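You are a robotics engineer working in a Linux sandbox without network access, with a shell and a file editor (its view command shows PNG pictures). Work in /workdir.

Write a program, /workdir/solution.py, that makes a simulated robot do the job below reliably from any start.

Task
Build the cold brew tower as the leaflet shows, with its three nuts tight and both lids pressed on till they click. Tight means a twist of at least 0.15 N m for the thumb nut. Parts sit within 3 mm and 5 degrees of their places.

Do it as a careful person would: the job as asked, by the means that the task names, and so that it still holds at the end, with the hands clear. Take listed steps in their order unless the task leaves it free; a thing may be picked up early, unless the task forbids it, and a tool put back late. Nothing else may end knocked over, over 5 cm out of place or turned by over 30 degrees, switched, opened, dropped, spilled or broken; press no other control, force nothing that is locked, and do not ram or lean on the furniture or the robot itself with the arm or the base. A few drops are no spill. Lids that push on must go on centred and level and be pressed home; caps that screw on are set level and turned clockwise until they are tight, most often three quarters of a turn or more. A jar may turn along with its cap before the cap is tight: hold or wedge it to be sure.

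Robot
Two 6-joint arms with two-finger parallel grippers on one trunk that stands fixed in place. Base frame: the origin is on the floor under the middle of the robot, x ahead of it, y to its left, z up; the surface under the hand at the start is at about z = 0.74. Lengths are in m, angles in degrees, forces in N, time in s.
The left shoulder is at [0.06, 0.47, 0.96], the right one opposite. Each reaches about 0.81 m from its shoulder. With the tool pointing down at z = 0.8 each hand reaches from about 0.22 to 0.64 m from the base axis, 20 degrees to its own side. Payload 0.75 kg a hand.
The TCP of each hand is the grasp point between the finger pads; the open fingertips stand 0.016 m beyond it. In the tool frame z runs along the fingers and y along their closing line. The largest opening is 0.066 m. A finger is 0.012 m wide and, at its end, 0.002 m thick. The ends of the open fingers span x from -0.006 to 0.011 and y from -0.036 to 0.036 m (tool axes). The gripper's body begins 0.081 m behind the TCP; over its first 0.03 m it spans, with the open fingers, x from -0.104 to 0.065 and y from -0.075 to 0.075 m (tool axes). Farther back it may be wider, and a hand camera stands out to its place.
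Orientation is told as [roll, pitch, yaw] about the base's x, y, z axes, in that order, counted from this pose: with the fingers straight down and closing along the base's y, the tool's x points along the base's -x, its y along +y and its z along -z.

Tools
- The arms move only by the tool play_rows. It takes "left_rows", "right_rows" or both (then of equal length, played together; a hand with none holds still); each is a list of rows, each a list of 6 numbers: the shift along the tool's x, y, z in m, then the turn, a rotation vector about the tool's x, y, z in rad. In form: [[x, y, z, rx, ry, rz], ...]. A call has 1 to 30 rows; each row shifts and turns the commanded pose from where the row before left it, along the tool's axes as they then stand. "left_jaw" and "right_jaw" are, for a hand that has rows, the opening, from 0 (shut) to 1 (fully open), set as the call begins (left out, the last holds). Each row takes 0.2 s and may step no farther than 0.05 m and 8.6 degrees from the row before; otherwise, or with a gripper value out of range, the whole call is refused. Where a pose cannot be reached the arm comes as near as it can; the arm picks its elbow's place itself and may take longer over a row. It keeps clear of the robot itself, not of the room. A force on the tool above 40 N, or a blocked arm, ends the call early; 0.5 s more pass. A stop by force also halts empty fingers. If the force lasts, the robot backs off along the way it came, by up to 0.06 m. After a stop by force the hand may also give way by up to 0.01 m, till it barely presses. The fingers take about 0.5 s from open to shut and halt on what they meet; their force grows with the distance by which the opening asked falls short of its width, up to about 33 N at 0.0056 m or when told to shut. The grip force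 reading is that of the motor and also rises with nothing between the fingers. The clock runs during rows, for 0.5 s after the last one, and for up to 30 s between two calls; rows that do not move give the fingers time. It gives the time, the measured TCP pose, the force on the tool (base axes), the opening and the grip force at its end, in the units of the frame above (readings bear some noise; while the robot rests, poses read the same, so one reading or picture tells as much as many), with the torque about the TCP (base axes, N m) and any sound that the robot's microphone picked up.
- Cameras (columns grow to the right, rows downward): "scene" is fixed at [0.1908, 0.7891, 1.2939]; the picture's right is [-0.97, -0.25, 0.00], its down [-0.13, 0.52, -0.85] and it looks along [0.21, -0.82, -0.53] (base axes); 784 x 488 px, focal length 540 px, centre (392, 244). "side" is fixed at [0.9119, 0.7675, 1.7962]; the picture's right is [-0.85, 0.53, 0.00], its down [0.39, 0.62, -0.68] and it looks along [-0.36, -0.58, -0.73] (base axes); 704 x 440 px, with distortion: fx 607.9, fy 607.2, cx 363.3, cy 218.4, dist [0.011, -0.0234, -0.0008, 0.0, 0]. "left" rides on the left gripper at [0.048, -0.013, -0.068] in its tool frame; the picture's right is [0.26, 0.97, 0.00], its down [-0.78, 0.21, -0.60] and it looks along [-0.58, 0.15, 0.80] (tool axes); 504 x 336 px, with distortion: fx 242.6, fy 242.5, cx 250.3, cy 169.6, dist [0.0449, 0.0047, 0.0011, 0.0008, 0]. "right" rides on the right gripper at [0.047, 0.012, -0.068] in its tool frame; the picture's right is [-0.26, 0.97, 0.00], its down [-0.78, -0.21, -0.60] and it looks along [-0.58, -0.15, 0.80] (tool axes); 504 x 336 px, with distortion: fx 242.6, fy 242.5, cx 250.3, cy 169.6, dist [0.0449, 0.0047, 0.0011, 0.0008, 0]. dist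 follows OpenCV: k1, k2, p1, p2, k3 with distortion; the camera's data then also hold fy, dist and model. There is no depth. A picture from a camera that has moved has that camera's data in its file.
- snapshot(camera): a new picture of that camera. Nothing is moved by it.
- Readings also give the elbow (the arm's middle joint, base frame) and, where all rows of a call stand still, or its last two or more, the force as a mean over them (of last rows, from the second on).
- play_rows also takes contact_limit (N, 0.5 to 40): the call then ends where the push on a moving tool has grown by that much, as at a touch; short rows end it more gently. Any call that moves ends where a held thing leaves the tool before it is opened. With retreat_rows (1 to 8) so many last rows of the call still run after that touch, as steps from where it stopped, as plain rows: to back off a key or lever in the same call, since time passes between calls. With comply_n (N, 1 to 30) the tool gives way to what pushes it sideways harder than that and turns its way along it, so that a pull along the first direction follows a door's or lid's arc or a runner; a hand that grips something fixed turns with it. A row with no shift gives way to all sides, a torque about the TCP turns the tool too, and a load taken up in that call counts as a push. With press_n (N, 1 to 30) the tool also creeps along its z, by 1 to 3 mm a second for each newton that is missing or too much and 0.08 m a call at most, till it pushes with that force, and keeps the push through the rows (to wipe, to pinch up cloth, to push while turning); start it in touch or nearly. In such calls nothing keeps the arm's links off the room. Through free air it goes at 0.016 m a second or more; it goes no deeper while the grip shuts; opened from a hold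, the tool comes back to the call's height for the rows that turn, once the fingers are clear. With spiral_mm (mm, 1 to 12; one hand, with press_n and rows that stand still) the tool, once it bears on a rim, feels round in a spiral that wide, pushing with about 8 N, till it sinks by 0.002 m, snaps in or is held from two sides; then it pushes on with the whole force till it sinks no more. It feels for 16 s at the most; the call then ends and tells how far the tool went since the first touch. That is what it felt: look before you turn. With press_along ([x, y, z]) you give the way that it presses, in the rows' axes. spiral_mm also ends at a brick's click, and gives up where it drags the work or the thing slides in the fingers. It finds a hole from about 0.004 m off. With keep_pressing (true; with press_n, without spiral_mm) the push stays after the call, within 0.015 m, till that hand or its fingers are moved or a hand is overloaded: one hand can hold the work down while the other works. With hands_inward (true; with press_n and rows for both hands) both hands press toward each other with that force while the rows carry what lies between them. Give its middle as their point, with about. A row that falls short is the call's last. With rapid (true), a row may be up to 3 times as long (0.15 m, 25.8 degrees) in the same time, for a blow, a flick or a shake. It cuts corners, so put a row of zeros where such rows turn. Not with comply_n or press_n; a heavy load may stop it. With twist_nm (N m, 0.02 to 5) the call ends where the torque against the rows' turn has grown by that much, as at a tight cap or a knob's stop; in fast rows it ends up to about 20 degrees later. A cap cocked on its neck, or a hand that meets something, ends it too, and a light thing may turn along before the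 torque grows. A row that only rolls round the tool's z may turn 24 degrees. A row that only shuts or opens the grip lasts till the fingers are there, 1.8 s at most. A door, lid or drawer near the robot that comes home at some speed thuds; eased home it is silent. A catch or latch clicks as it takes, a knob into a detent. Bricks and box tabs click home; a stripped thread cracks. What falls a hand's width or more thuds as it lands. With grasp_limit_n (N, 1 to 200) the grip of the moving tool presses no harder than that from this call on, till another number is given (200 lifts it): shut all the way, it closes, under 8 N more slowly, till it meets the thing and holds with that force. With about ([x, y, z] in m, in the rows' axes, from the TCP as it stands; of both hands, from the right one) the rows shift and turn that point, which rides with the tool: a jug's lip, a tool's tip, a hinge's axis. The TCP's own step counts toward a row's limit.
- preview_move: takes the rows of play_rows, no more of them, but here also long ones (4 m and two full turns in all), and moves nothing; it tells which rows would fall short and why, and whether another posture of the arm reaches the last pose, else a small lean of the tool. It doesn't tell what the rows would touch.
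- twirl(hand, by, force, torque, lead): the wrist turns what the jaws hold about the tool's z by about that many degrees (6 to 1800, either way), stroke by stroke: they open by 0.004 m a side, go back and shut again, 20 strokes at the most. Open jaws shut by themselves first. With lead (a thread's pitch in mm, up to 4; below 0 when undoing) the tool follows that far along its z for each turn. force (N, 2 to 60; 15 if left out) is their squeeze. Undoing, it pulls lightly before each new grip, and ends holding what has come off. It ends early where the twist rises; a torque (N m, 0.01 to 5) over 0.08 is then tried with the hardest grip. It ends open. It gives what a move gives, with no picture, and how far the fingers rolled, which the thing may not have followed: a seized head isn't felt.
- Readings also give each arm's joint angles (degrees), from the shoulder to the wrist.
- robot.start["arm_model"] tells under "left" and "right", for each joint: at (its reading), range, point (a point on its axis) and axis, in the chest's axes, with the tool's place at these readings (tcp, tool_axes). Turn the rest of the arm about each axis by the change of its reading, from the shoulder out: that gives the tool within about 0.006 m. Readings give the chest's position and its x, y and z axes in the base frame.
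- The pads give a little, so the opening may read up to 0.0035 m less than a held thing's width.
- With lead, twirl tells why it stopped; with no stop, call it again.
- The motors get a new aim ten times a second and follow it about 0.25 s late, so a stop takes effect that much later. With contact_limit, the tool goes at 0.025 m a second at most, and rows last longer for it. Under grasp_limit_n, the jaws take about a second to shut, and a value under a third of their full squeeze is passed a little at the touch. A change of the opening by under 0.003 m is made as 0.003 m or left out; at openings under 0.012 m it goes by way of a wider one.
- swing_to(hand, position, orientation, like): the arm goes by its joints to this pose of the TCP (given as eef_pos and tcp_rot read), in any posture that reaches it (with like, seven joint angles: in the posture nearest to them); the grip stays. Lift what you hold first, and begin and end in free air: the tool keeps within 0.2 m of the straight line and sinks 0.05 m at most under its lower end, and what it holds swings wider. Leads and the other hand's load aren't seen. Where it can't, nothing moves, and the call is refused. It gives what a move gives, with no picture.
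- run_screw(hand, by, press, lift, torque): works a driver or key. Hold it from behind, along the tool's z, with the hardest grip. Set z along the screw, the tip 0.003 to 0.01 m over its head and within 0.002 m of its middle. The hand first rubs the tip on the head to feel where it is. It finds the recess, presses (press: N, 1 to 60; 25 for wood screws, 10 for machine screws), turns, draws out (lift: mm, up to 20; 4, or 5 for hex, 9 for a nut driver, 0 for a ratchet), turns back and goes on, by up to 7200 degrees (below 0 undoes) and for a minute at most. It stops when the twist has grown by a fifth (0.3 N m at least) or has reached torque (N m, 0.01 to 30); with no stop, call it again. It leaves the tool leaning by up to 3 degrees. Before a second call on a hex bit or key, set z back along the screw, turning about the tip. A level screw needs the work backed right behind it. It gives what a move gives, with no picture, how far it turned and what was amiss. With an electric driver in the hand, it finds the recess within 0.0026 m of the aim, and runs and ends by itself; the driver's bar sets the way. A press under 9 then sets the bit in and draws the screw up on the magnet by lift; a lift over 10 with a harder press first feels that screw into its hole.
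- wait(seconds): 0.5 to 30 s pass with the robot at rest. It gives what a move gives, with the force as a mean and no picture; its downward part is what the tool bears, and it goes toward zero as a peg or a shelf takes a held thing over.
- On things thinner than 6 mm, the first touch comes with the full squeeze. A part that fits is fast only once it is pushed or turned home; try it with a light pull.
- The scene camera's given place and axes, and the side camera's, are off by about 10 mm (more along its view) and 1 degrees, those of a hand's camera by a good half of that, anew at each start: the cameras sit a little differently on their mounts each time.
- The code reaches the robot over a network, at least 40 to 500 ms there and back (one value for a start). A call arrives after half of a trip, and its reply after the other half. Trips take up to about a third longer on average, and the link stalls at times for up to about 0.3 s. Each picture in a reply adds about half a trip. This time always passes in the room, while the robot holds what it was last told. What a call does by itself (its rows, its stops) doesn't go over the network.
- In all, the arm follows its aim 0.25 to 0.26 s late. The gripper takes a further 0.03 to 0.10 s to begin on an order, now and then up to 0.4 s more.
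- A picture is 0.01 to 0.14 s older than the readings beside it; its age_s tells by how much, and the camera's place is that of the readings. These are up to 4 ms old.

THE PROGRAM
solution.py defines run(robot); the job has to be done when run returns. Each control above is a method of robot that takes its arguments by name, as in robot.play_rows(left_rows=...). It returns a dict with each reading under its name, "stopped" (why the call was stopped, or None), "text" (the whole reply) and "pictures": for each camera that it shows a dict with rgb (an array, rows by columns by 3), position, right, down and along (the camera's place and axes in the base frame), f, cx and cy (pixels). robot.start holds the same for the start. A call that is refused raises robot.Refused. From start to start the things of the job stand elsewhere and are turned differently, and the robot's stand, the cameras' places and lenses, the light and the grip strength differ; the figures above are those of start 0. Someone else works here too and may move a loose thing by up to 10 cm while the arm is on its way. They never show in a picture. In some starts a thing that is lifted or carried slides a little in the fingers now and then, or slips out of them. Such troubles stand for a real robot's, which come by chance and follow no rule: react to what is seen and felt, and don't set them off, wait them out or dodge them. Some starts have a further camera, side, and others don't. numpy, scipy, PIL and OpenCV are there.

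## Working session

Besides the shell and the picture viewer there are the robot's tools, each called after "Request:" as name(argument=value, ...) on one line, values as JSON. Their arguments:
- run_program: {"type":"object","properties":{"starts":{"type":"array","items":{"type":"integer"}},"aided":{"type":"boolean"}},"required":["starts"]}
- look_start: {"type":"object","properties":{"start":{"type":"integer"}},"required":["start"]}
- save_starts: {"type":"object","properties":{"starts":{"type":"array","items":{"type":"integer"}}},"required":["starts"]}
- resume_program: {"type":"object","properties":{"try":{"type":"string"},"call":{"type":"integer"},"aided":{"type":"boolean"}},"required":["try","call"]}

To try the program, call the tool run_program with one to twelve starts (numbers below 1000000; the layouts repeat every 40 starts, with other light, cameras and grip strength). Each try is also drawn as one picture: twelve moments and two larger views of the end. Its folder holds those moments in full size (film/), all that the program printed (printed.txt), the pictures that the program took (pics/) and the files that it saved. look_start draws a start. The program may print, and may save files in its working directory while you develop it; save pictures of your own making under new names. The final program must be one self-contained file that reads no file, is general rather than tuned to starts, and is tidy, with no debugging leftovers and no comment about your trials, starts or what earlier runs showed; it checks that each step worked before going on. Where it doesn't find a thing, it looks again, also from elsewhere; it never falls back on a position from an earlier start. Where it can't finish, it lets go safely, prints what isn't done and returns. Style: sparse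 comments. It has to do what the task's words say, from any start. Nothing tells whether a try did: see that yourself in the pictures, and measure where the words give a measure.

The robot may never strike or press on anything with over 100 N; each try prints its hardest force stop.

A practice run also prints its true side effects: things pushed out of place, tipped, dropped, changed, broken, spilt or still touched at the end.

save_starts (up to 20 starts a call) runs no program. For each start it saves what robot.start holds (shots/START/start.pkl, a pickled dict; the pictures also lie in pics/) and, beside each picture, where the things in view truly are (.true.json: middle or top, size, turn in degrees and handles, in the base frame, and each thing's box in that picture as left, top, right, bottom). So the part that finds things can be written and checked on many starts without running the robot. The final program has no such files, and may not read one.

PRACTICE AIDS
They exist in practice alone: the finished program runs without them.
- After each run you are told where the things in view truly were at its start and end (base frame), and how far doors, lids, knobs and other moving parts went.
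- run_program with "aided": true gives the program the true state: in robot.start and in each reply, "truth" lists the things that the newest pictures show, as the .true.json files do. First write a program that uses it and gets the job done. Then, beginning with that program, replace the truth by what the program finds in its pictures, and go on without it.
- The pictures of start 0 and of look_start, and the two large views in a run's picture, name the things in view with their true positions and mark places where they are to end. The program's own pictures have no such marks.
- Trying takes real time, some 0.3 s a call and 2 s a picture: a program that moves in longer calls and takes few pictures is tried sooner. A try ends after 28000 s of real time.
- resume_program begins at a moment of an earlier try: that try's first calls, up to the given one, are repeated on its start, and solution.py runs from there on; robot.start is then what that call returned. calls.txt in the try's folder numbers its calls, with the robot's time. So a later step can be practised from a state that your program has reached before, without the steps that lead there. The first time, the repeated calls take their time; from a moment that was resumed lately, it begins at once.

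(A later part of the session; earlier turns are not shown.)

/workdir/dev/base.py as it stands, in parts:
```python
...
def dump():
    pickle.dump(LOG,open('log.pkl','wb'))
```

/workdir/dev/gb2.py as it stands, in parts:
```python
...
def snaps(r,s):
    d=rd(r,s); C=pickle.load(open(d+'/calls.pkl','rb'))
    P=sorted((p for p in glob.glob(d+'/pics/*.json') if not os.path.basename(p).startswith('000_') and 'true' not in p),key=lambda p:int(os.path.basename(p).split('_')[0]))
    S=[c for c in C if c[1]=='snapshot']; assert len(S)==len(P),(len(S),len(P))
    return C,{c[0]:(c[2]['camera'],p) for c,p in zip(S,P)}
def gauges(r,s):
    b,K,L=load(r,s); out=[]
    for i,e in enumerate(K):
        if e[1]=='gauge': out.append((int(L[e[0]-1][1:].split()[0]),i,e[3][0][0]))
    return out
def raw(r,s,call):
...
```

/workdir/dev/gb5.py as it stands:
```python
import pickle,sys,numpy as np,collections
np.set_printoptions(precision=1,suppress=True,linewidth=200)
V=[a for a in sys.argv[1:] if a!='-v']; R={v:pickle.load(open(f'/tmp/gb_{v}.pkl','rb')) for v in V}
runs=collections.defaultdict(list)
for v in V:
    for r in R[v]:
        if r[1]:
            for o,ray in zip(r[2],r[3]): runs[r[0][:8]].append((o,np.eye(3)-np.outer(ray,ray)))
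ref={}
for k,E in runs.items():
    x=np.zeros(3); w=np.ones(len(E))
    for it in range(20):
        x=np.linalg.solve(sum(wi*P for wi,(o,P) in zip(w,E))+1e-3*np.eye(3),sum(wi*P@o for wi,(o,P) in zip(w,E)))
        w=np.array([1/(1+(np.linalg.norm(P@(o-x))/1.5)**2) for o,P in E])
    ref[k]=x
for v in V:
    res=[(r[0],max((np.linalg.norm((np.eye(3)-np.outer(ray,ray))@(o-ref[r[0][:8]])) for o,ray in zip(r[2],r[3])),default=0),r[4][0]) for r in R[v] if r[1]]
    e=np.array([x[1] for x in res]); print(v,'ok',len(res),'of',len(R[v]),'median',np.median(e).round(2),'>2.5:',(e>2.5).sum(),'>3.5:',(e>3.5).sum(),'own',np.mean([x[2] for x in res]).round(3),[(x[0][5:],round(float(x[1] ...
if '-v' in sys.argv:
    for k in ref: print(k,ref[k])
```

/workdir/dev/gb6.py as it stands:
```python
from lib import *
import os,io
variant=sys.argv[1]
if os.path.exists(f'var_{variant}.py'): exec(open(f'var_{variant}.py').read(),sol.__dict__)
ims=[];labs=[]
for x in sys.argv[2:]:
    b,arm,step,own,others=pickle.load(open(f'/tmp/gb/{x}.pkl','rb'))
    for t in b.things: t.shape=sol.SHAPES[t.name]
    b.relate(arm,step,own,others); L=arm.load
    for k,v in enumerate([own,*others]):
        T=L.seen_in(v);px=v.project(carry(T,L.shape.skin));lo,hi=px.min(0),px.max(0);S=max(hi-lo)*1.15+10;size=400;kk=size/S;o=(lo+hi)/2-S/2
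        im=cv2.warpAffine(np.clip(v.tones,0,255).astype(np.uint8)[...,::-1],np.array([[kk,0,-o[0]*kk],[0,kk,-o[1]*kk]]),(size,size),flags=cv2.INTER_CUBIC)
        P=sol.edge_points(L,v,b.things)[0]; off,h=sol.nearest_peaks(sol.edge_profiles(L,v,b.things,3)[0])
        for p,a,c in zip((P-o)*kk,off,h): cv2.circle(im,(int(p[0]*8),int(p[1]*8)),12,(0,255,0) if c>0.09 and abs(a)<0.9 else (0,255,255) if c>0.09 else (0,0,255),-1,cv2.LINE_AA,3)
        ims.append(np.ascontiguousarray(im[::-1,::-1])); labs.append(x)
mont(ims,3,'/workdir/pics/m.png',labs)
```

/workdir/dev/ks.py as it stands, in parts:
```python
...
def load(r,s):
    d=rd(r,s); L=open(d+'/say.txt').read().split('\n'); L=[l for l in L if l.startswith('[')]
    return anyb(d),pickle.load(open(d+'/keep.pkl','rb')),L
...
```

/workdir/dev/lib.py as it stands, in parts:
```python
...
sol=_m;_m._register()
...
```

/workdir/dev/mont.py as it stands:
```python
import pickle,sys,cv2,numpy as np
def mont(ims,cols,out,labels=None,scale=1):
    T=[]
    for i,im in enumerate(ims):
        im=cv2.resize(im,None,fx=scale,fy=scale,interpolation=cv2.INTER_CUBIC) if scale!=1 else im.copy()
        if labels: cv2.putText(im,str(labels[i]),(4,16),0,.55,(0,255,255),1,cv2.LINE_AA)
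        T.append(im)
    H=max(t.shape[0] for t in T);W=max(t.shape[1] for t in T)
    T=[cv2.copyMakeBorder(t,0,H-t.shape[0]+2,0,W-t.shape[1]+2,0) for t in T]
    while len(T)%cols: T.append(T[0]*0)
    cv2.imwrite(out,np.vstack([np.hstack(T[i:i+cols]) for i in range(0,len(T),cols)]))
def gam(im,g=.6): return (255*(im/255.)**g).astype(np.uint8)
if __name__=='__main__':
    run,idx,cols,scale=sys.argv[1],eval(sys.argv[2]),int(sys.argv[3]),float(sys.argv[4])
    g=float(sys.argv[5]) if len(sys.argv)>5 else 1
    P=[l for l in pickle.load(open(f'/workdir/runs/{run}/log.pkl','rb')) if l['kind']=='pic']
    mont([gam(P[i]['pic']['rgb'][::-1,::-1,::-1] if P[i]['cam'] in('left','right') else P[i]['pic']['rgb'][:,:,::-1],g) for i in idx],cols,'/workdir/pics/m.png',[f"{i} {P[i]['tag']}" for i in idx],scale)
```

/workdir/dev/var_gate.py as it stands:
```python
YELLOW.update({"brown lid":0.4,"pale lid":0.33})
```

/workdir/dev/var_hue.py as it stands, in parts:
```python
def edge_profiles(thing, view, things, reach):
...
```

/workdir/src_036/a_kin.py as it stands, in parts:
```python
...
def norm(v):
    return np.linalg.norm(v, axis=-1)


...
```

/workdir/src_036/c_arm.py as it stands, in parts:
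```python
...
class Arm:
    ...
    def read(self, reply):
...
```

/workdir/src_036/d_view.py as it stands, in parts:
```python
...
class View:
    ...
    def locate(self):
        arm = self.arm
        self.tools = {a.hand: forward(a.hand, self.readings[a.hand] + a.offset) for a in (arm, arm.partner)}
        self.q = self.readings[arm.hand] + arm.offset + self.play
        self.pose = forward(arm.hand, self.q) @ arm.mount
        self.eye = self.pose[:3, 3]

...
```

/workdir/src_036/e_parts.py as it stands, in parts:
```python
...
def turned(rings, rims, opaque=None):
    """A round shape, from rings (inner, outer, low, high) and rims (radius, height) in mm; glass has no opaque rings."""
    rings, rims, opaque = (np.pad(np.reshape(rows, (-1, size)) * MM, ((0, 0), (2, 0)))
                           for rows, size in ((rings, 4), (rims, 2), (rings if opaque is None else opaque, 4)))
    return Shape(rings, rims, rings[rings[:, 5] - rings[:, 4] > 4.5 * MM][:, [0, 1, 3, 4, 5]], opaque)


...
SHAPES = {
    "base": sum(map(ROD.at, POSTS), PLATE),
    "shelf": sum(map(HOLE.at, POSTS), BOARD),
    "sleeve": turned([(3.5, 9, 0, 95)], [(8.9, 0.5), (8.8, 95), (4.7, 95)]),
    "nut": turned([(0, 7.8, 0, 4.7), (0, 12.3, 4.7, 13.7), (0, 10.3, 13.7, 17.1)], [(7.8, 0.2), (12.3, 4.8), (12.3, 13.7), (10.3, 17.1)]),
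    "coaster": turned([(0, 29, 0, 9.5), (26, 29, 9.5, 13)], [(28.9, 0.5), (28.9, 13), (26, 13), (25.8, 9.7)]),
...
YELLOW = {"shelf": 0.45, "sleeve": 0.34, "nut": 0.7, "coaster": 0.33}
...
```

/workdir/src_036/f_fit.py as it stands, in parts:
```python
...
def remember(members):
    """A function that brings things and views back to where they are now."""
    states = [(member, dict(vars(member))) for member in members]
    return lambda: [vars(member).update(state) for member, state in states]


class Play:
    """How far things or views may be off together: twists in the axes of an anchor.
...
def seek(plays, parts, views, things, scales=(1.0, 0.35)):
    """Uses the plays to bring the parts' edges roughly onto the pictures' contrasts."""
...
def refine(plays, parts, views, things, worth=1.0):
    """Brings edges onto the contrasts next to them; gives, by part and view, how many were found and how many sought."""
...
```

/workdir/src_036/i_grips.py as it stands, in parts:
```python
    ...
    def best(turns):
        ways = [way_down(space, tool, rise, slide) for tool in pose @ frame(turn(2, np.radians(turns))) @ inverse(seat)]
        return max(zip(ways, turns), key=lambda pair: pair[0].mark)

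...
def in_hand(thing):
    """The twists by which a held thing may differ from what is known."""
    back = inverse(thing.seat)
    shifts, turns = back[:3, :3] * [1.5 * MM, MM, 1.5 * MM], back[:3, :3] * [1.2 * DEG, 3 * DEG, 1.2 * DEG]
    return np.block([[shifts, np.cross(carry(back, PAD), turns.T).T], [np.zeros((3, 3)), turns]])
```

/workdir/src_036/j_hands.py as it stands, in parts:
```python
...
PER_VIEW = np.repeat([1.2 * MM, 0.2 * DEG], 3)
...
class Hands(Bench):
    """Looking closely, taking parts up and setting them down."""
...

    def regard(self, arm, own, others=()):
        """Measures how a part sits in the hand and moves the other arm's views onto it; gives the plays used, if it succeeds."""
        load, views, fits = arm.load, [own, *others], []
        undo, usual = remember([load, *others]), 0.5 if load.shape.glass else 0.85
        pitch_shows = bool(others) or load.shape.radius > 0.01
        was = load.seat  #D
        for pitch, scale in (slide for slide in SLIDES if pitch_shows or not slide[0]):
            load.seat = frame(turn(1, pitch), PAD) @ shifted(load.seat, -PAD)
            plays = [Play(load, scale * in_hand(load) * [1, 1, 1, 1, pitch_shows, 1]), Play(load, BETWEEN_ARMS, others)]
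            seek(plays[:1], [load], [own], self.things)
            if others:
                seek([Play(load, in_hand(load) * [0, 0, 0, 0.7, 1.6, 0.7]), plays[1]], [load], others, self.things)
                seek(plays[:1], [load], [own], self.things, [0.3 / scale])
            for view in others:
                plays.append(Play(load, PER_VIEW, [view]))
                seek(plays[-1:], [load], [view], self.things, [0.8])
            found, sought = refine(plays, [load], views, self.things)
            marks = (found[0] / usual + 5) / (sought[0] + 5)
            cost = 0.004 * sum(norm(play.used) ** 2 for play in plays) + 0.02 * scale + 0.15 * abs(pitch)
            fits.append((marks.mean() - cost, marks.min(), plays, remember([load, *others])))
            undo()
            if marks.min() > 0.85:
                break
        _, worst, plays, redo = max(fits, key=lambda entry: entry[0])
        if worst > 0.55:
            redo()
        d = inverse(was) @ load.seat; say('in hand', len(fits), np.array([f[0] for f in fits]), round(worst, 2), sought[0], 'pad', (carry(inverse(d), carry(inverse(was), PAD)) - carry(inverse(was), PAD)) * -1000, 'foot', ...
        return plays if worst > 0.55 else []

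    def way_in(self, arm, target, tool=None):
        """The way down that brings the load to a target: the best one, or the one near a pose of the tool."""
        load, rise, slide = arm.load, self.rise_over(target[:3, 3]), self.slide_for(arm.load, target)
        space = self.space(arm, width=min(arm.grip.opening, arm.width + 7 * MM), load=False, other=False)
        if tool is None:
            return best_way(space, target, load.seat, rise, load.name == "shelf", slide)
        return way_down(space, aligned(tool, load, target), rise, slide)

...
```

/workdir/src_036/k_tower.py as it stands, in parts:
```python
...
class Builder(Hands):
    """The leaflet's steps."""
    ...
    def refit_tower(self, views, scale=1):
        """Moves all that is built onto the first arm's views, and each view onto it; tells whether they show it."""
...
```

View /workdir/pics/m.png

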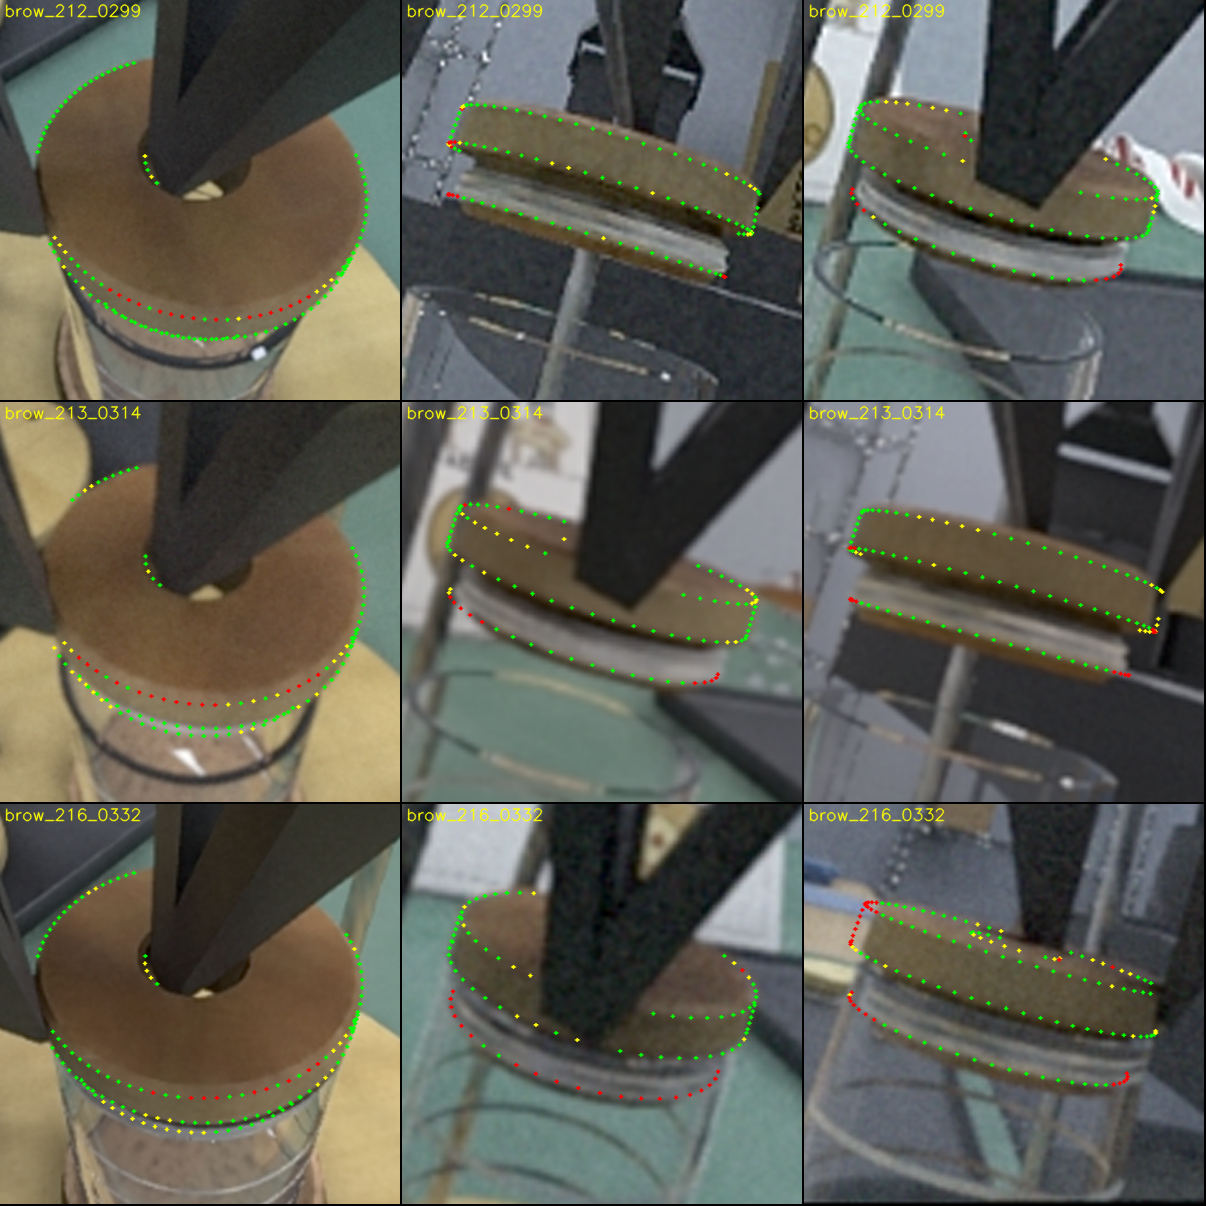

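```bash
cd /workdir/dev; python3 - <<'EOF'
import pickle
R=pickle.load(open('/tmp/gb_gate2.pkl','rb'))
for r in R[:24]:
    if not r[1]: print(r[0],r[8][:130],r[9][:70])
EOF
cat > gb7.py <<'EOF'
# residuals per rim after fits, on good entries
from lib import *
import io,multiprocessing as mp,os
exec(open('var_hue.py').read(),sol.__dict__)
name=sys.argv[1]; full={'brow':'brown lid','pale':'pale lid'}[name]; R0={'brow':25.9,'pale':29.9}[name]
def shape(p):
    zt,rt,zl,rl,zs,rs,rh=p
    return turned([(rh, rs, 0, zl), (rh, rl, zl, zt)], [(rs, zs), (rl, zl), (rt, zt), (rh, zt)])
E=[]
for p in sorted(glob.glob(f'/tmp/gb/{name}*.pkl'))[::2]:
    b,arm,step,own,others=pickle.load(open(p,'rb'))
    for t in b.things: t.shape=sol.SHAPES[t.name]
    with contextlib.redirect_stdout(io.StringIO()): b.regard(arm,own,others)
    if float(sol.LINES[-1].split(']')[2].split()[0])>0.7: E.append((b,arm,own,others))
print(len(E))
def score(p):
    tot=np.zeros(2); cnt=np.zeros(2)
    for b,arm,own,others in E:
        L=arm.load; L.shape=shape(p); und=remember([L,*others])
        plays=[Play(L,in_hand(L))]+[Play(L,2*PER_VIEW,[v]) for v in others]
        refine(plays,[L],[own,*others],b.things)
        for k,v in enumerate([own,*others]):
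            pr=sol.edge_profiles(L,v,b.things,3)[0]; tot[min(k,1)]+=pr[:,pr.shape[1]//2].sum(); cnt[min(k,1)]+=len(pr)
        und()
    return tot/cnt
p=np.array([16,R0-.1,10,R0,2.6,R0-2.7,7.8 if name=='brow' else 3.2]); best=score(p); print(p,best)
with mp.Pool(2) as pool:
  for stepsize in (0.6,0.6,0.3):
    for i in (0,1,3,4,5):
        C=[p+d*stepsize*np.eye(7)[i] for d in (-1,1)]; S=pool.map(score,C); k=int(np.argmax([s.sum() for s in S]))
        if S[k].sum()>best.sum(): p,best=C[k],S[k]
    print(p,best*1000,flush=True)
EOF
OMP_NUM_THREADS=1 python3 gb7.py brow;  OMP_NUM_THREADS=1 python3 gb7.py pale
```

```text
brow_213_0302 [0 0 3] in hand 7 [0.62 0.61 0.53 0.42 0.39 0.4  0.43] 0.43 [118.  89.  70.] pad [ 0. -0. -0.] foot [ 0. -0.  0.] [0. 0. 0.] 18.3  [0 0 3] gauge 116/289 17/56 285/402 [0.62 0.75 0.75] tower [-0.09  0.3
brow_214_0353 [0 0 5] in hand 7 [0.67 0.66 0.58 0.65 0.29 0.39 0.61] 0.49 [124.  90.  82.] pad [-0.  0. -0.] foot [0. 0. 0.] [0. 0. 0.] 18.2 arm [0 0 5] gauge 114/298 31/86 314/448 [0.54 0.73 0.87] tower [0.96 0.64 
brow_215_0274 [0 0 7] in hand 7 [0.61 0.66 0.48 0.47 0.33 0.31 0.59] 0.54 [115.  93.  83.] pad [-0. -0. -0.] foot [-0. -0. -0.] [0. 0. 0.] 19.2  [0 0 7] gauge 123/292 28/88 392/495 [0.73 0.83 0.81] tower [-0.48 -0.1
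brow_216_0303 [0 0 9] in hand 7 [0.7  0.64 0.6  0.62 0.49 0.27 0.6 ] 0.48 [127.  83.  95.] pad [-0. -0. -0.] foot [0. 0. 0.] [0. 0. 0.] 19.5 arm [0 0 9] gauge 143/304 37/88 254/444 [0.55 0.69 0.5 ] tower [0.82 1.69 
brow_217_0272 [0 0 11] in hand 7 [0.67 0.64 0.63 0.44 0.32 0.36 0.59] 0.43 [129.  92.  82.] pad [-0. -0.  0.] foot [-0.  0.  0.] [0. 0. 0.] 19.4 [0 0 11] gauge 136/305 13/79 271/445 [0.26 0.81 0.75] tower [-0.57  1.
24
[16.  25.8 10.  25.9  2.6 23.2  7.8] [0.32 0.26]
[16.6 25.8 10.  25.9  2.6 22.6  7.8] [326.48 269.76]
[16.6 25.8 10.  25.9  2.6 22.   7.8] [329.63 267.4 ]
[16.6 26.1 10.  25.9  2.3 22.   7.8] [331.21 267.24]
19
[16.  29.8 10.  29.9  2.6 27.2  3.2] [0.38 0.27]
[16.6 29.8 10.  29.9  3.2 27.2  3.2] [374.94 274.73]
[16.6 29.8 10.  29.9  3.2 27.2  3.2] [374.94 274.73]
[16.6 30.1 10.  29.9  2.9 26.9  3.2] [377.78 276.48]
```

```bash
cd /workdir/dev; OMP_NUM_THREADS=1 python3 gb6.py gate2 brow_213_0302 brow_214_0353 brow_217_0272 | cut -c1-220
```

```text
[0 0 1] in hand 7 [0.62 0.61 0.53 0.42 0.39 0.4  0.43] 0.43 [118.  89.  70.] pad [ 0. -0. -0.] foot [ 0. -0.  0.] [0. 0. 0.] 18.3 arms [-0.63  0.37 -1.21]
[0 0 1] gauge 116/289 17/56 285/402 [0.62 0.75 0.75] tower [-0.09  0.35 -1.13] [0.04 0.09 0.29] local [-0.79  0.19 -0.08] foot [ 0. -0.  0.]
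[0 0 2] in hand 7 [0.67 0.66 0.58 0.65 0.29 0.39 0.61] 0.49 [124.  90.  82.] pad [-0.  0. -0.] foot [0. 0. 0.] [0. 0. 0.] 18.2 arms [ 1.1  -0.33 -0.11]
[0 0 3] gauge 114/298 31/86 314/448 [0.54 0.73 0.87] tower [0.96 0.64 0.48] [ 0.05  0.06 -0.01] local [-0.42  0.79  0.06] foot [0. 0. 0.]
[0 0 4] in hand 7 [0.67 0.64 0.63 0.44 0.32 0.36 0.59] 0.43 [129.  92.  82.] pad [-0. -0.  0.] foot [-0.  0.  0.] [0. 0. 0.] 19.4 arms [-2.36  0.35  2.46]
[0 0 4] gauge 136/305 13/79 271/445 [0.26 0.81 0.75] tower [-0.57  1.08 -0.9 ] [ 0.01 -0.04 -0.14] local [ 0.9  -0.11  0.14] foot [-0.  0.  0.]
```

View /workdir/pics/m.png

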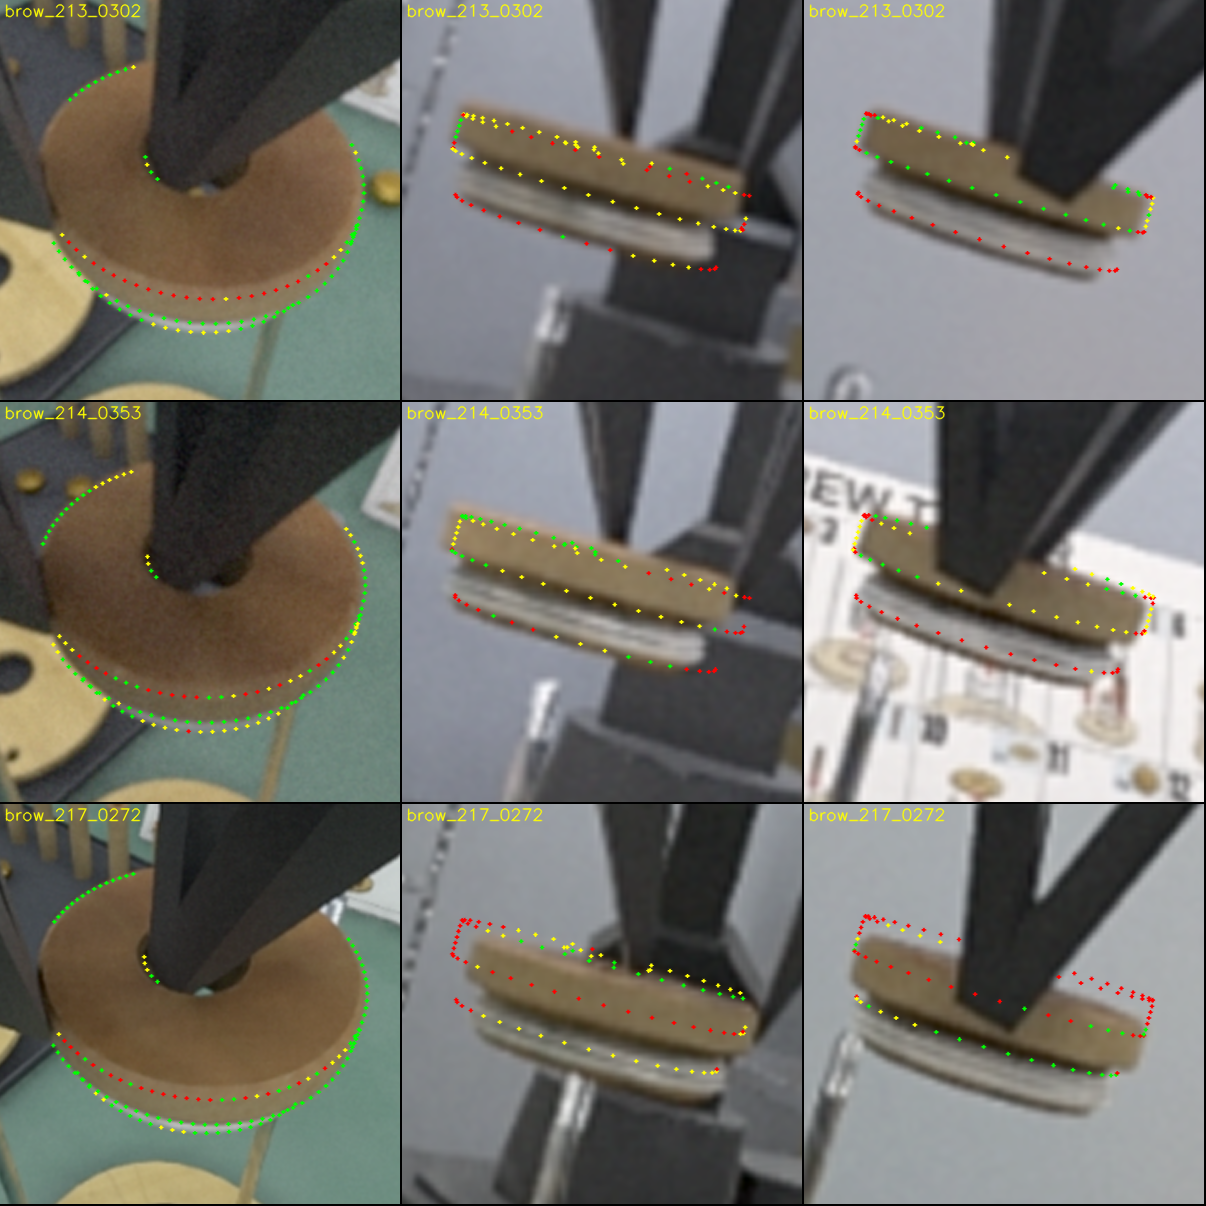

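```bash
cd /workdir/dev; cat > var_band.py <<'EOF'
YELLOW.update({"brown lid":0.4,"pale lid":0.33})
SHAPES["brown lid"]=turned([(7.8, 23.2, 0, 4), (7.8, 23.2, 4, 7),(7.8, 23.2, 7, 10), (7.8, 26, 10, 16.6)], [(25.9, 10), (26, 16.6), (7.8, 16.6)])
SHAPES["pale lid"]=turned([(3.2, 27.2, 0, 4), (3.2, 27.2, 4, 7), (3.2, 27.2, 7, 10), (3.2, 30, 10, 16.6)], [(29.9, 10), (30, 16.6), (3.2, 16.6)])
EOF
cat var_hue.py var_band.py > var_hueband.py
cat > var_bandn.py <<'EOF'
exec(open('var_band.py').read()); del YELLOW["brown lid"],YELLOW["pale lid"]
EOF
cat var_hue.py var_bandn.py > var_huebandn.py
export OMP_NUM_THREADS=1; for v in band hueband huebandn; do python3 gb4.py $v brow; done; python3 gb5.py base hue band hueband huebandn
```

```text
band 86 ok 78 own share mean 0.478 <0.5 53 cpu 1.3
hueband 86 ok 71 own share mean 0.491 <0.5 50 cpu 1.3
huebandn 86 ok 79 own share mean 0.502 <0.5 50 cpu 1.2
base ok 81 of 86 median 1.16 >2.5: 9 >3.5: 7 own 0.486 [('225_0296', 6.4), ('225_0341', 4.0), ('227_0349', 3.7), ('232_0283', 3.6), ('233_0303', 5.7), ('233_0315', 6.1), ('233_0337', 4.1)]
hue ok 79 of 86 median 1.15 >2.5: 6 >3.5: 3 own 0.511 [('222_0335', 3.5), ('225_0296', 6.5), ('233_0315', 6.2), ('233_0337', 4.5)]
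band ok 78 of 86 median 1.17 >2.5: 7 >3.5: 4 own 0.485 [('212_0316', 4.8), ('227_0378', 4.5), ('229_0353', 3.0), ('233_0315', 5.2), ('233_0353', 5.3)]
hueband ok 71 of 86 median 1.15 >2.5: 6 >3.5: 3 own 0.483 [('212_0316', 4.1), ('227_0378', 3.6), ('229_0353', 3.1), ('233_0315', 5.3)]
huebandn ok 79 of 86 median 1.22 >2.5: 6 >3.5: 2 own 0.502 [('225_0275', 3.2), ('225_0288', 7.5), ('225_0296', 7.3), ('225_0326', 3.4)]
```

```bash
cd /workdir/dev; OMP_NUM_THREADS=1 python3 gb6.py band brow_233_0315 brow_233_0353 brow_212_0316 brow_227_0378 | cut -c1-220
```

```text
[0 0 1] in hand 7 [0.66 0.51 0.62 0.61 0.69 0.38 0.58] 0.75 [121.  52.  76.] pad [-0.57 -0.43 -1.12] foot [ 0.19 -0.22 -1.63] [-1.69  0.84  0.5 ] 17.8 arms [ 0.9  -2.69 -1.93]
[0 0 2] gauge 195/275 222/575 578/1022 [0.27 0.63 0.69] tower [0.1  0.79 0.24] [ 0.02  0.   -0.13] local [-0.31 -0.12 -0.07] foot [-0.    0.   -0.02]
[0 0 3] in hand 7 [0.76 0.6  0.6  0.53 0.4  0.35 0.46] 0.64 [112.  95.  64.] pad [-0.14 -0.07 -0.76] foot [-0.13  0.13 -0.72] [-0.1   1.4  -1.22] 17.8 arms [ 0.53 -2.13 -1.76]
[0 0 3] gauge 193/270 134/519 531/1020 [0.24 0.66 0.59] tower [-2.11  7.46  0.5 ] [-0.01  0.02 -0.25] local [-0.97 -1.17 -0.15] foot [-0.16 -0.07 -0.08]
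[0 0 4] in hand 7 [0.72 0.77 0.75 0.55 0.66 0.42 0.53] 0.68 [126.  75.  84.] pad [ 0.45 -0.09 -1.07] foot [ 0.02  0.1  -0.73] [ 1.25  0.25 -0.16] 19.2 arms [ 3.7  -2.44 -2.14]
[0 0 4] gauge 206/304 140/460 658/883 [0.3  0.85 0.9 ] tower [-4.46  2.8   0.4 ] [ 0.02  0.01 -0.03] local [ 0.05 -1.51 -0.04] foot [ 0.04 -0.02  0.01]
[0 0 5] in hand 7 [0.69 0.53 0.53 0.57 0.45 0.46 0.49] 0.64 [94. 77. 86.] pad [ 1.17  1.49 -1.07] foot [ 0.95  0.66 -1.09] [-0.14 -1.73 -0.42] 17.7 arms [ 3.5  -0.68 -3.14]
[0 0 6] gauge 190/283 192/568 596/871 [0.29 0.86 0.73] tower [-5.27  1.22  0.11] [0.01 0.01 0.01] local [0.43 1.22 0.21] foot [ 0.13 -0.03  0.04]
```

View /workdir/pics/m.png

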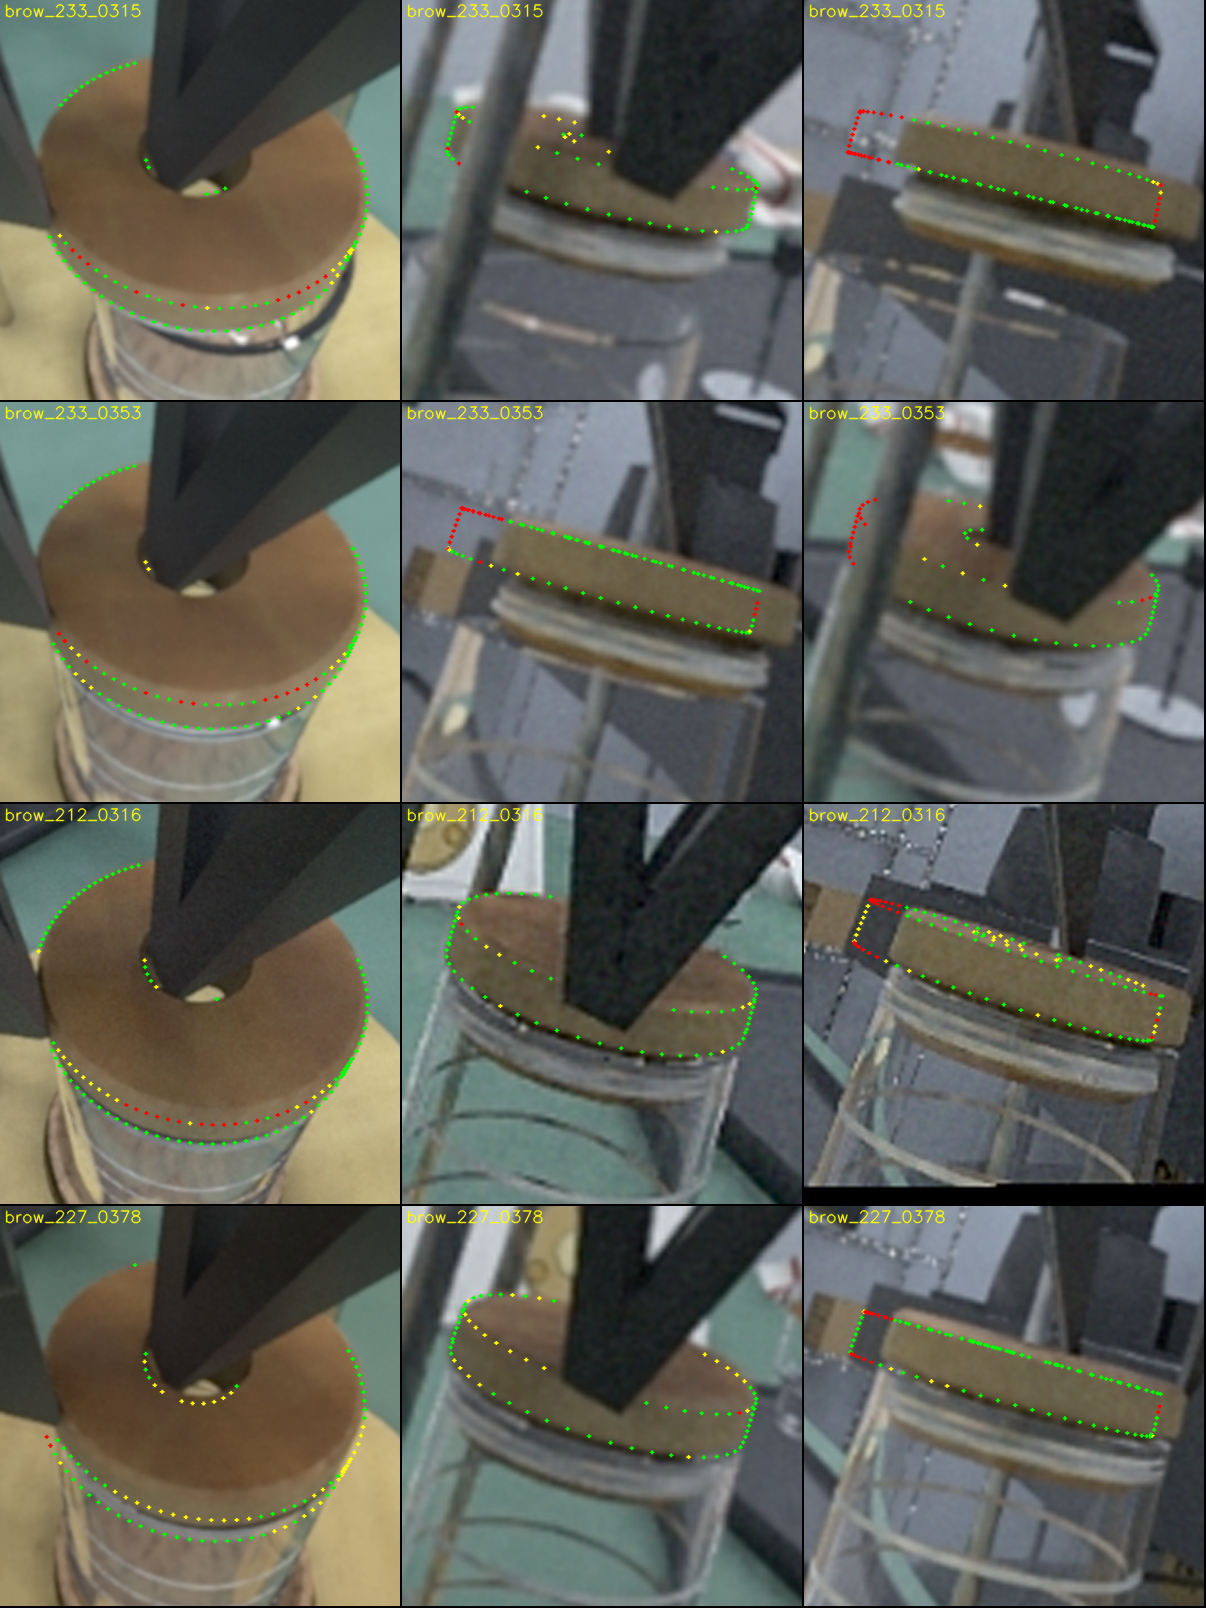

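```bash
cd /workdir/dev; cat > var_two.py <<'EOF'
import inspect as _i, textwrap as _t
_s=open('/workdir/src/j_hands.py').read(); _s=_t.dedent(_s[_s.index('    def regard'):_s.index('    def way_in')])
_a='''plays[1]], [load], others, self.things)
'''
assert _a in _s
_s=_s.replace(_a,_a+'''            seek(plays[1:], [load], others, self.things, SC)
''')
SC=(1.2,0.35)
exec(_s); Hands.regard=regard
EOF
cat var_two.py var_band.py > var_twoband.py; cat var_two.py var_hue.py > var_twohue.py; cat var_two.py var_hueband.py > var_twohueband.py; cat var_two.py var_huebandn.py > var_twohuebandn.py
export OMP_NUM_THREADS=1; for v in two twoband twohue twohueband twohuebandn; do python3 gb4.py $v brow; done; python3 gb5.py base two twoband twohue twohueband twohuebandn
```

```text
two 86 ok 80 own share mean 0.497 <0.5 47 cpu 1.6
twoband 86 ok 78 own share mean 0.474 <0.5 51 cpu 1.5
twohue 86 ok 79 own share mean 0.515 <0.5 39 cpu 1.7
twohueband 86 ok 72 own share mean 0.493 <0.5 47 cpu 1.5
twohuebandn 86 ok 84 own share mean 0.502 <0.5 48 cpu 1.3
base ok 81 of 86 median 1.05 >2.5: 10 >3.5: 7 own 0.486 [('225_0296', 6.5), ('225_0341', 4.2), ('227_0349', 3.8), ('232_0283', 3.5), ('233_0303', 5.8), ('233_0315', 6.1), ('233_0337', 3.9)]
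two ok 80 of 86 median 1.11 >2.5: 10 >3.5: 6 own 0.489 [('221_0361', 3.1), ('225_0296', 6.8), ('225_0341', 4.5), ('227_0349', 3.0), ('232_0283', 3.7), ('233_0303', 6.5), ('233_0315', 6.0), ('233_0337', 4.0)]
twoband ok 78 of 86 median 1.25 >2.5: 5 >3.5: 4 own 0.479 [('212_0316', 5.5), ('225_0288', 5.5), ('227_0378', 4.6), ('229_0353', 3.1), ('233_0353', 5.4)]
twohue ok 79 of 86 median 1.15 >2.5: 5 >3.5: 3 own 0.514 [('225_0296', 6.5), ('229_0353', 3.0), ('233_0303', 6.6), ('233_0315', 6.2), ('233_0337', 3.5)]
twohueband ok 72 of 86 median 1.13 >2.5: 7 >3.5: 3 own 0.483 [('227_0378', 3.7), ('229_0353', 3.2), ('233_0315', 5.5), ('233_0327', 5.3)]
twohuebandn ok 84 of 86 median 1.26 >2.5: 8 >3.5: 5 own 0.506 [('216_0332', 5.3), ('225_0288', 7.5), ('225_0296', 5.9), ('225_0326', 4.0), ('229_0353', 3.1), ('233_0315', 3.7)]
```

```bash
cd /workdir/dev; cat >> gb5.py <<'EOF'
for v in V:
    A=np.array([(-ray[2],np.linalg.norm((np.eye(3)-np.outer(ray,ray))@(o-ref[r[0][:8]]))) for r in R[v] if r[1] for o,ray in zip(r[2],r[3])])
    print(v,[(lo,int(m.sum()),round(float(np.median(A[m,1])),2),int((A[m,1]>2.5).sum())) for lo,hi in zip((-1,.08,.16,.25,.35,.5),(.08,.16,.25,.35,.5,1)) for m in [(A[:,0]>lo)&(A[:,0]<=hi)] if m.any()])
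EOF
python3 gb5.py base hue twohue band huebandn | tail -5; export OMP_NUM_THREADS=1; cp /tmp/gb_base.pkl /tmp/gb_bbase.pkl; cp var_hue.py var_phue.py; python3 gb4.py pbase pale; python3 gb4.py phue pale; python3 gb5.py pbase phue
```

```text
base [(-1, 27, 0.94, 2), (0.08, 64, 1.05, 5), (0.16, 33, 0.5, 1), (0.25, 37, 0.54, 1)]
hue [(-1, 26, 0.87, 2), (0.08, 64, 0.93, 2), (0.16, 30, 0.38, 1), (0.25, 37, 0.56, 0)]
twohue [(-1, 26, 0.96, 2), (0.08, 65, 0.95, 2), (0.16, 30, 0.51, 1), (0.25, 36, 0.64, 0)]
band [(-1, 25, 1.27, 2), (0.08, 66, 1.14, 6), (0.16, 27, 0.82, 0), (0.25, 37, 0.53, 1)]
huebandn [(-1, 24, 1.22, 2), (0.08, 69, 1.1, 3), (0.16, 29, 1.09, 1), (0.25, 35, 0.74, 1)]
pbase 52 ok 51 own share mean 0.378 <0.5 43 cpu 1.4
phue 52 ok 50 own share mean 0.375 <0.5 41 cpu 1.5
pbase ok 51 of 52 median 0.97 >2.5: 8 >3.5: 4 own 0.379 [('212_1642', 3.9), ('222_1734', 3.3), ('222_1747', 3.4), ('222_1761', 3.4), ('222_1775', 3.6), ('222_1789', 3.5), ('222_1803', 3.4), ('227_1795', 3.6)]
phue ok 50 of 52 median 0.9 >2.5: 7 >3.5: 3 own 0.379 [('216_1662', 3.7), ('222_1734', 3.4), ('222_1747', 3.1), ('222_1761', 3.5), ('222_1775', 3.3), ('222_1789', 3.5), ('222_1803', 3.6)]
pbase [(-1, 36, 0.71, 2), (0.08, 24, 0.72, 0), (0.16, 27, 0.61, 5), (0.25, 15, 0.3, 1)]
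phue [(-1, 36, 0.65, 0), (0.08, 22, 0.67, 1), (0.16, 27, 0.71, 5), (0.25, 15, 0.51, 1)]
```

```bash
cd /workdir/dev; cat > var_pre.py <<'EOF'
_old=Builder.relate
def relate(self, arm, step, own, others):
    if others:
        self.refit_tower([own,*others]); own.locate()
    return _old(self,arm,step,own,others)
Builder.relate=relate
EOF
cat var_pre.py var_hue.py > var_prehue.py; cat var_pre.py var_band.py > var_preband.py; cat var_pre.py var_huebandn.py > var_prehuebandn.py
export OMP_NUM_THREADS=1; for v in pre prehue preband prehuebandn; do python3 gb4.py $v brow; done; python3 gb5.py base hue pre prehue preband prehuebandn
```

```text
pre 86 ok 84 own share mean 0.506 <0.5 44 cpu 1.7
prehue 86 ok 83 own share mean 0.536 <0.5 36 cpu 1.7
preband 86 ok 77 own share mean 0.515 <0.5 46 cpu 1.5
prehuebandn 86 ok 83 own share mean 0.508 <0.5 49 cpu 1.4
base ok 81 of 86 median 0.98 >2.5: 10 >3.5: 7 own 0.486 [('225_0296', 6.7), ('225_0341', 4.8), ('227_0349', 4.1), ('232_0283', 3.6), ('233_0303', 6.6), ('233_0315', 6.9), ('233_0337', 3.9)]
hue ok 79 of 86 median 0.93 >2.5: 6 >3.5: 3 own 0.511 [('222_0335', 3.3), ('225_0296', 6.8), ('233_0315', 7.0), ('233_0337', 4.2)]
pre ok 84 of 86 median 1.05 >2.5: 8 >3.5: 1 own 0.499 [('222_0335', 3.5), ('235_0288', 3.7)]
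prehue ok 83 of 86 median 1.05 >2.5: 5 >3.5: 2 own 0.53 [('224_0287', 6.4), ('225_0288', 3.0), ('225_0313', 3.5)]
preband ok 77 of 86 median 1.34 >2.5: 4 >3.5: 0 own 0.496 [('235_0300', 3.1)]
prehuebandn ok 83 of 86 median 1.37 >2.5: 4 >3.5: 1 own 0.5 [('225_0296', 6.0), ('225_0313', 3.4)]
base [(-1, 27, 0.77, 3), (0.08, 64, 0.94, 5), (0.16, 33, 0.5, 1), (0.25, 37, 0.59, 1)]
hue [(-1, 26, 0.8, 2), (0.08, 64, 0.86, 3), (0.16, 30, 0.46, 1), (0.25, 37, 0.56, 0)]
pre [(-1, 28, 0.83, 1), (0.08, 68, 0.97, 6), (0.16, 34, 0.54, 1), (0.25, 37, 0.52, 0)]
prehue [(-1, 30, 0.93, 4), (0.08, 64, 0.84, 2), (0.16, 35, 0.61, 0), (0.25, 36, 0.74, 0)]
preband [(-1, 23, 0.83, 2), (0.08, 65, 1.04, 2), (0.16, 29, 0.9, 0), (0.25, 36, 0.73, 0)]
prehuebandn [(-1, 28, 1.1, 2), (0.08, 69, 1.11, 2), (0.16, 31, 1.09, 0), (0.25, 37, 0.88, 0)]
```

```bash
cd /workdir/dev; cat > gb8.py <<'EOF'
from gb2 import *
n=0
for r,s in ((36,225),(36,233),(36,227),(36,229),(36,234),(35,222),(35,216)):
    for call,i,name in gauges(r,s):
        if 'lid' not in name and (name!='sleeve' or call%3==0):
            try: e=raw(r,s,call)
            except Exception as ex: print(r,s,call,repr(ex)); continue
            for a in e[0].arms: a.robot=None; a.lens={k:v for k,v in a.lens.items() if k!='rgb'}
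            e[0].mat=None
            if name=='coaster': continue
            pickle.dump(e,open(f'/tmp/gb/o{e[1].hand[0]}__{s}__{name[:4]}_{call:04d}.pkl','wb')); n+=1
    load.cache_clear(); snaps.cache_clear()
print(n)
EOF
export OMP_NUM_THREADS=1; python3 gb8.py; cp var_pre.py var_opre.py; cp var_pre.py var_ppre.py; python3 gb4.py obase o; python3 gb4.py opre o; python3 gb5.py obase opre; python3 gb4.py ppre pale; python3 gb5.py pbase ppre; python3 - <<'EOF'
import pickle,numpy as np
np.set_printoptions(precision=1,suppress=True,linewidth=200)
A,B=(pickle.load(open(f'/tmp/gb_{v}.pkl','rb')) for v in ('obase','opre'))
d=np.array([np.linalg.norm((a[5]-b[5])[:2]) for a,b in zip(A,B)]); print(np.percentile(d,[50,75,90,95]).round(2))
for a,b,x in zip(A,B,d):
    if x>1.0 or a[1]!=b[1]: print(a[0],a[1],b[1],a[5],b[5],a[9].split('gauge')[1][:50],'|',b[9].split('gauge')[1][:50])
EOF
```

```text
166
obase 166 ok 162 own share mean 0.39 <0.5 109 cpu 0.8
opre 166 ok 164 own share mean 0.399 <0.5 105 cpu 1.3
obase ok 162 of 166 median 1.65 >2.5: 20 >3.5: 3 own 0.388 [('22__shel_1044', 3.1), ('22__shel_1058', 3.4), ('27__slee_0966', 3.1), ('16__need_1712', 3.0), ('16__need_1726', 3.1), ('27__beak_0291', 3.5), ('34__filt_0707', 3.8), ('34__need_1763', 3.6)]
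opre ok 164 of 166 median 1.68 >2.5: 25 >3.5: 2 own 0.399 [('22__shel_1044', 3.1), ('22__shel_1058', 3.5), ('27__slee_0966', 3.1), ('16__filt_0756', 4.4), ('16__need_1712', 3.0), ('16__need_1726', 3.2), ('27__beak_0291', 3.0), ('27__need_1856', 3.4), ('27__need_1868', 3.3), ('34__need_1763', 3.8)]
obase [(-1, 70, 1.11, 2), (0.08, 35, 1.0, 0), (0.16, 70, 1.16, 7), (0.25, 44, 1.28, 6), (0.35, 68, 1.29, 3), (0.5, 37, 1.09, 2)]
opre [(-1, 70, 1.09, 3), (0.08, 38, 1.03, 2), (0.16, 69, 1.19, 7), (0.25, 43, 1.36, 6), (0.35, 68, 1.31, 6), (0.5, 40, 1.06, 3)]
ppre 52 ok 52 own share mean 0.382 <0.5 42 cpu 1.8
pbase ok 51 of 52 median 0.94 >2.5: 8 >3.5: 6 own 0.379 [('212_1642', 4.0), ('222_1734', 3.6), ('222_1747', 3.7), ('222_1761', 3.7), ('222_1775', 4.0), ('222_1789', 3.2), ('222_1803', 3.2), ('227_1795', 3.6)]
ppre ok 52 of 52 median 0.73 >2.5: 6 >3.5: 1 own 0.382 [('222_1761', 5.8), ('222_1789', 3.2), ('222_1803', 3.1)]
pbase [(-1, 36, 0.67, 2), (0.08, 24, 0.76, 0), (0.16, 27, 0.61, 5), (0.25, 15, 0.45, 1)]
ppre [(-1, 37, 0.55, 0), (0.08, 24, 0.56, 0), (0.16, 28, 0.54, 4), (0.25, 15, 0.46, 2)]
[0.1 0.3 0.8 1.4]
ol__216__slee_0531 True True [  0.2   5.5 200.1] [ -1.    1.6 200.6]  246/259 21/25 117/159 [0.44 0.65 0.9 ] tower [ 1. |  248/260 24/24 111/157 [0.47 0.73 0.79] tower [ 1.
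ol__222__nut_1115 True True [ 0.6  2.4 -0.5] [ 1.3  1.3 -0.4]  147/174 3/6 367/550 [0.35 0.69 0.79] tower [1.04  |  155/179 2/4 378/552 [0.42 0.69 0.79] tower [-0.93
ol__222__nut_1498 False True [ 1.3  1.3 13.2] [ 5.1 -0.1 11.6]  120/199 37/56 492/962 [0.5  0.55 0.48] tower [-1. |  149/200 40/56 628/928 [0.51 0.68 0.76] tower [-1.
ol__227__slee_0546 True True [ -4.5  -2.4 226. ] [ -1.7   2.2 224.2]  153/247 31/83 130/236 [0.45 0.46 0.63] tower [ 0. |  162/246 37/84 148/237 [0.23 0.72 0.63] tower [ 0.
ol__227__slee_0558 True True [ -3.2  -2.3 202.1] [ -4.3  -2.1 201.4]  141/240 13/35 121/205 [0.34 0.68 0.56] tower [-0. |  138/238 11/32 118/203 [0.31 0.66 0.57] tower [-0.
ol__227__slee_0573 False False [-6.   1.  13.2] [-3.3 -1.4 14.2]  48/165 22/36 724/1716 [0.54 0.4  0.38] tower [-8. |  45/167 26/37 991/1664 [0.37 0.66 0.67] tower [0.0
or__216__filt_0756 True True [  1.2   5.2 122. ] [ -0.1   4.5 120.3]  187/251 68/133 285/373 [0.75 0.77 0.76] tower [ 0 |  190/255 71/132 259/375 [0.58 0.73 0.74] tower [ 0
or__222__beak_0231 False True [ 2.2  1.3 15.6] [-0.8 -3.4 16.1]  352/903 133/285 771/1491 [0.28 0.81 0.31] tower [ |  406/895 143/287 859/1502 [0.5  0.82 0.36] tower [
or__222__tank_1683 True True [ 0.7  0.  22.6] [ 1.4  0.7 22.6]  750/1254 346/464 740/1212 [0.47 0.68 0.62] tower  |  750/1256 340/466 707/1216 [0.43 0.65 0.61] tower 
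or__227__need_1856 True True [ 0.2  1.9 91.4] [ 1.3  0.3 91.5]  208/251 251/392 369/614 [0.64 0.62 0.54] tower [  |  190/249 248/398 311/625 [0.38 0.58 0.46] tower [-
or__234__filt_0691 True True [ 0.5 -1.3 48.2] [-1.1 -0.2 47.7]  208/258 258/414 410/589 [0.36 0.8  0.79] tower [- |  229/258 268/416 463/575 [0.87 0.8  0.77] tower [ 
or__234__filt_0707 True True [-1.3 -1.5 27.7] [-2.4  0.8 25.5]  177/249 194/488 353/549 [0.2  0.73 0.81] tower [- |  182/251 288/509 394/530 [0.62 0.82 0.74] tower [ 
```

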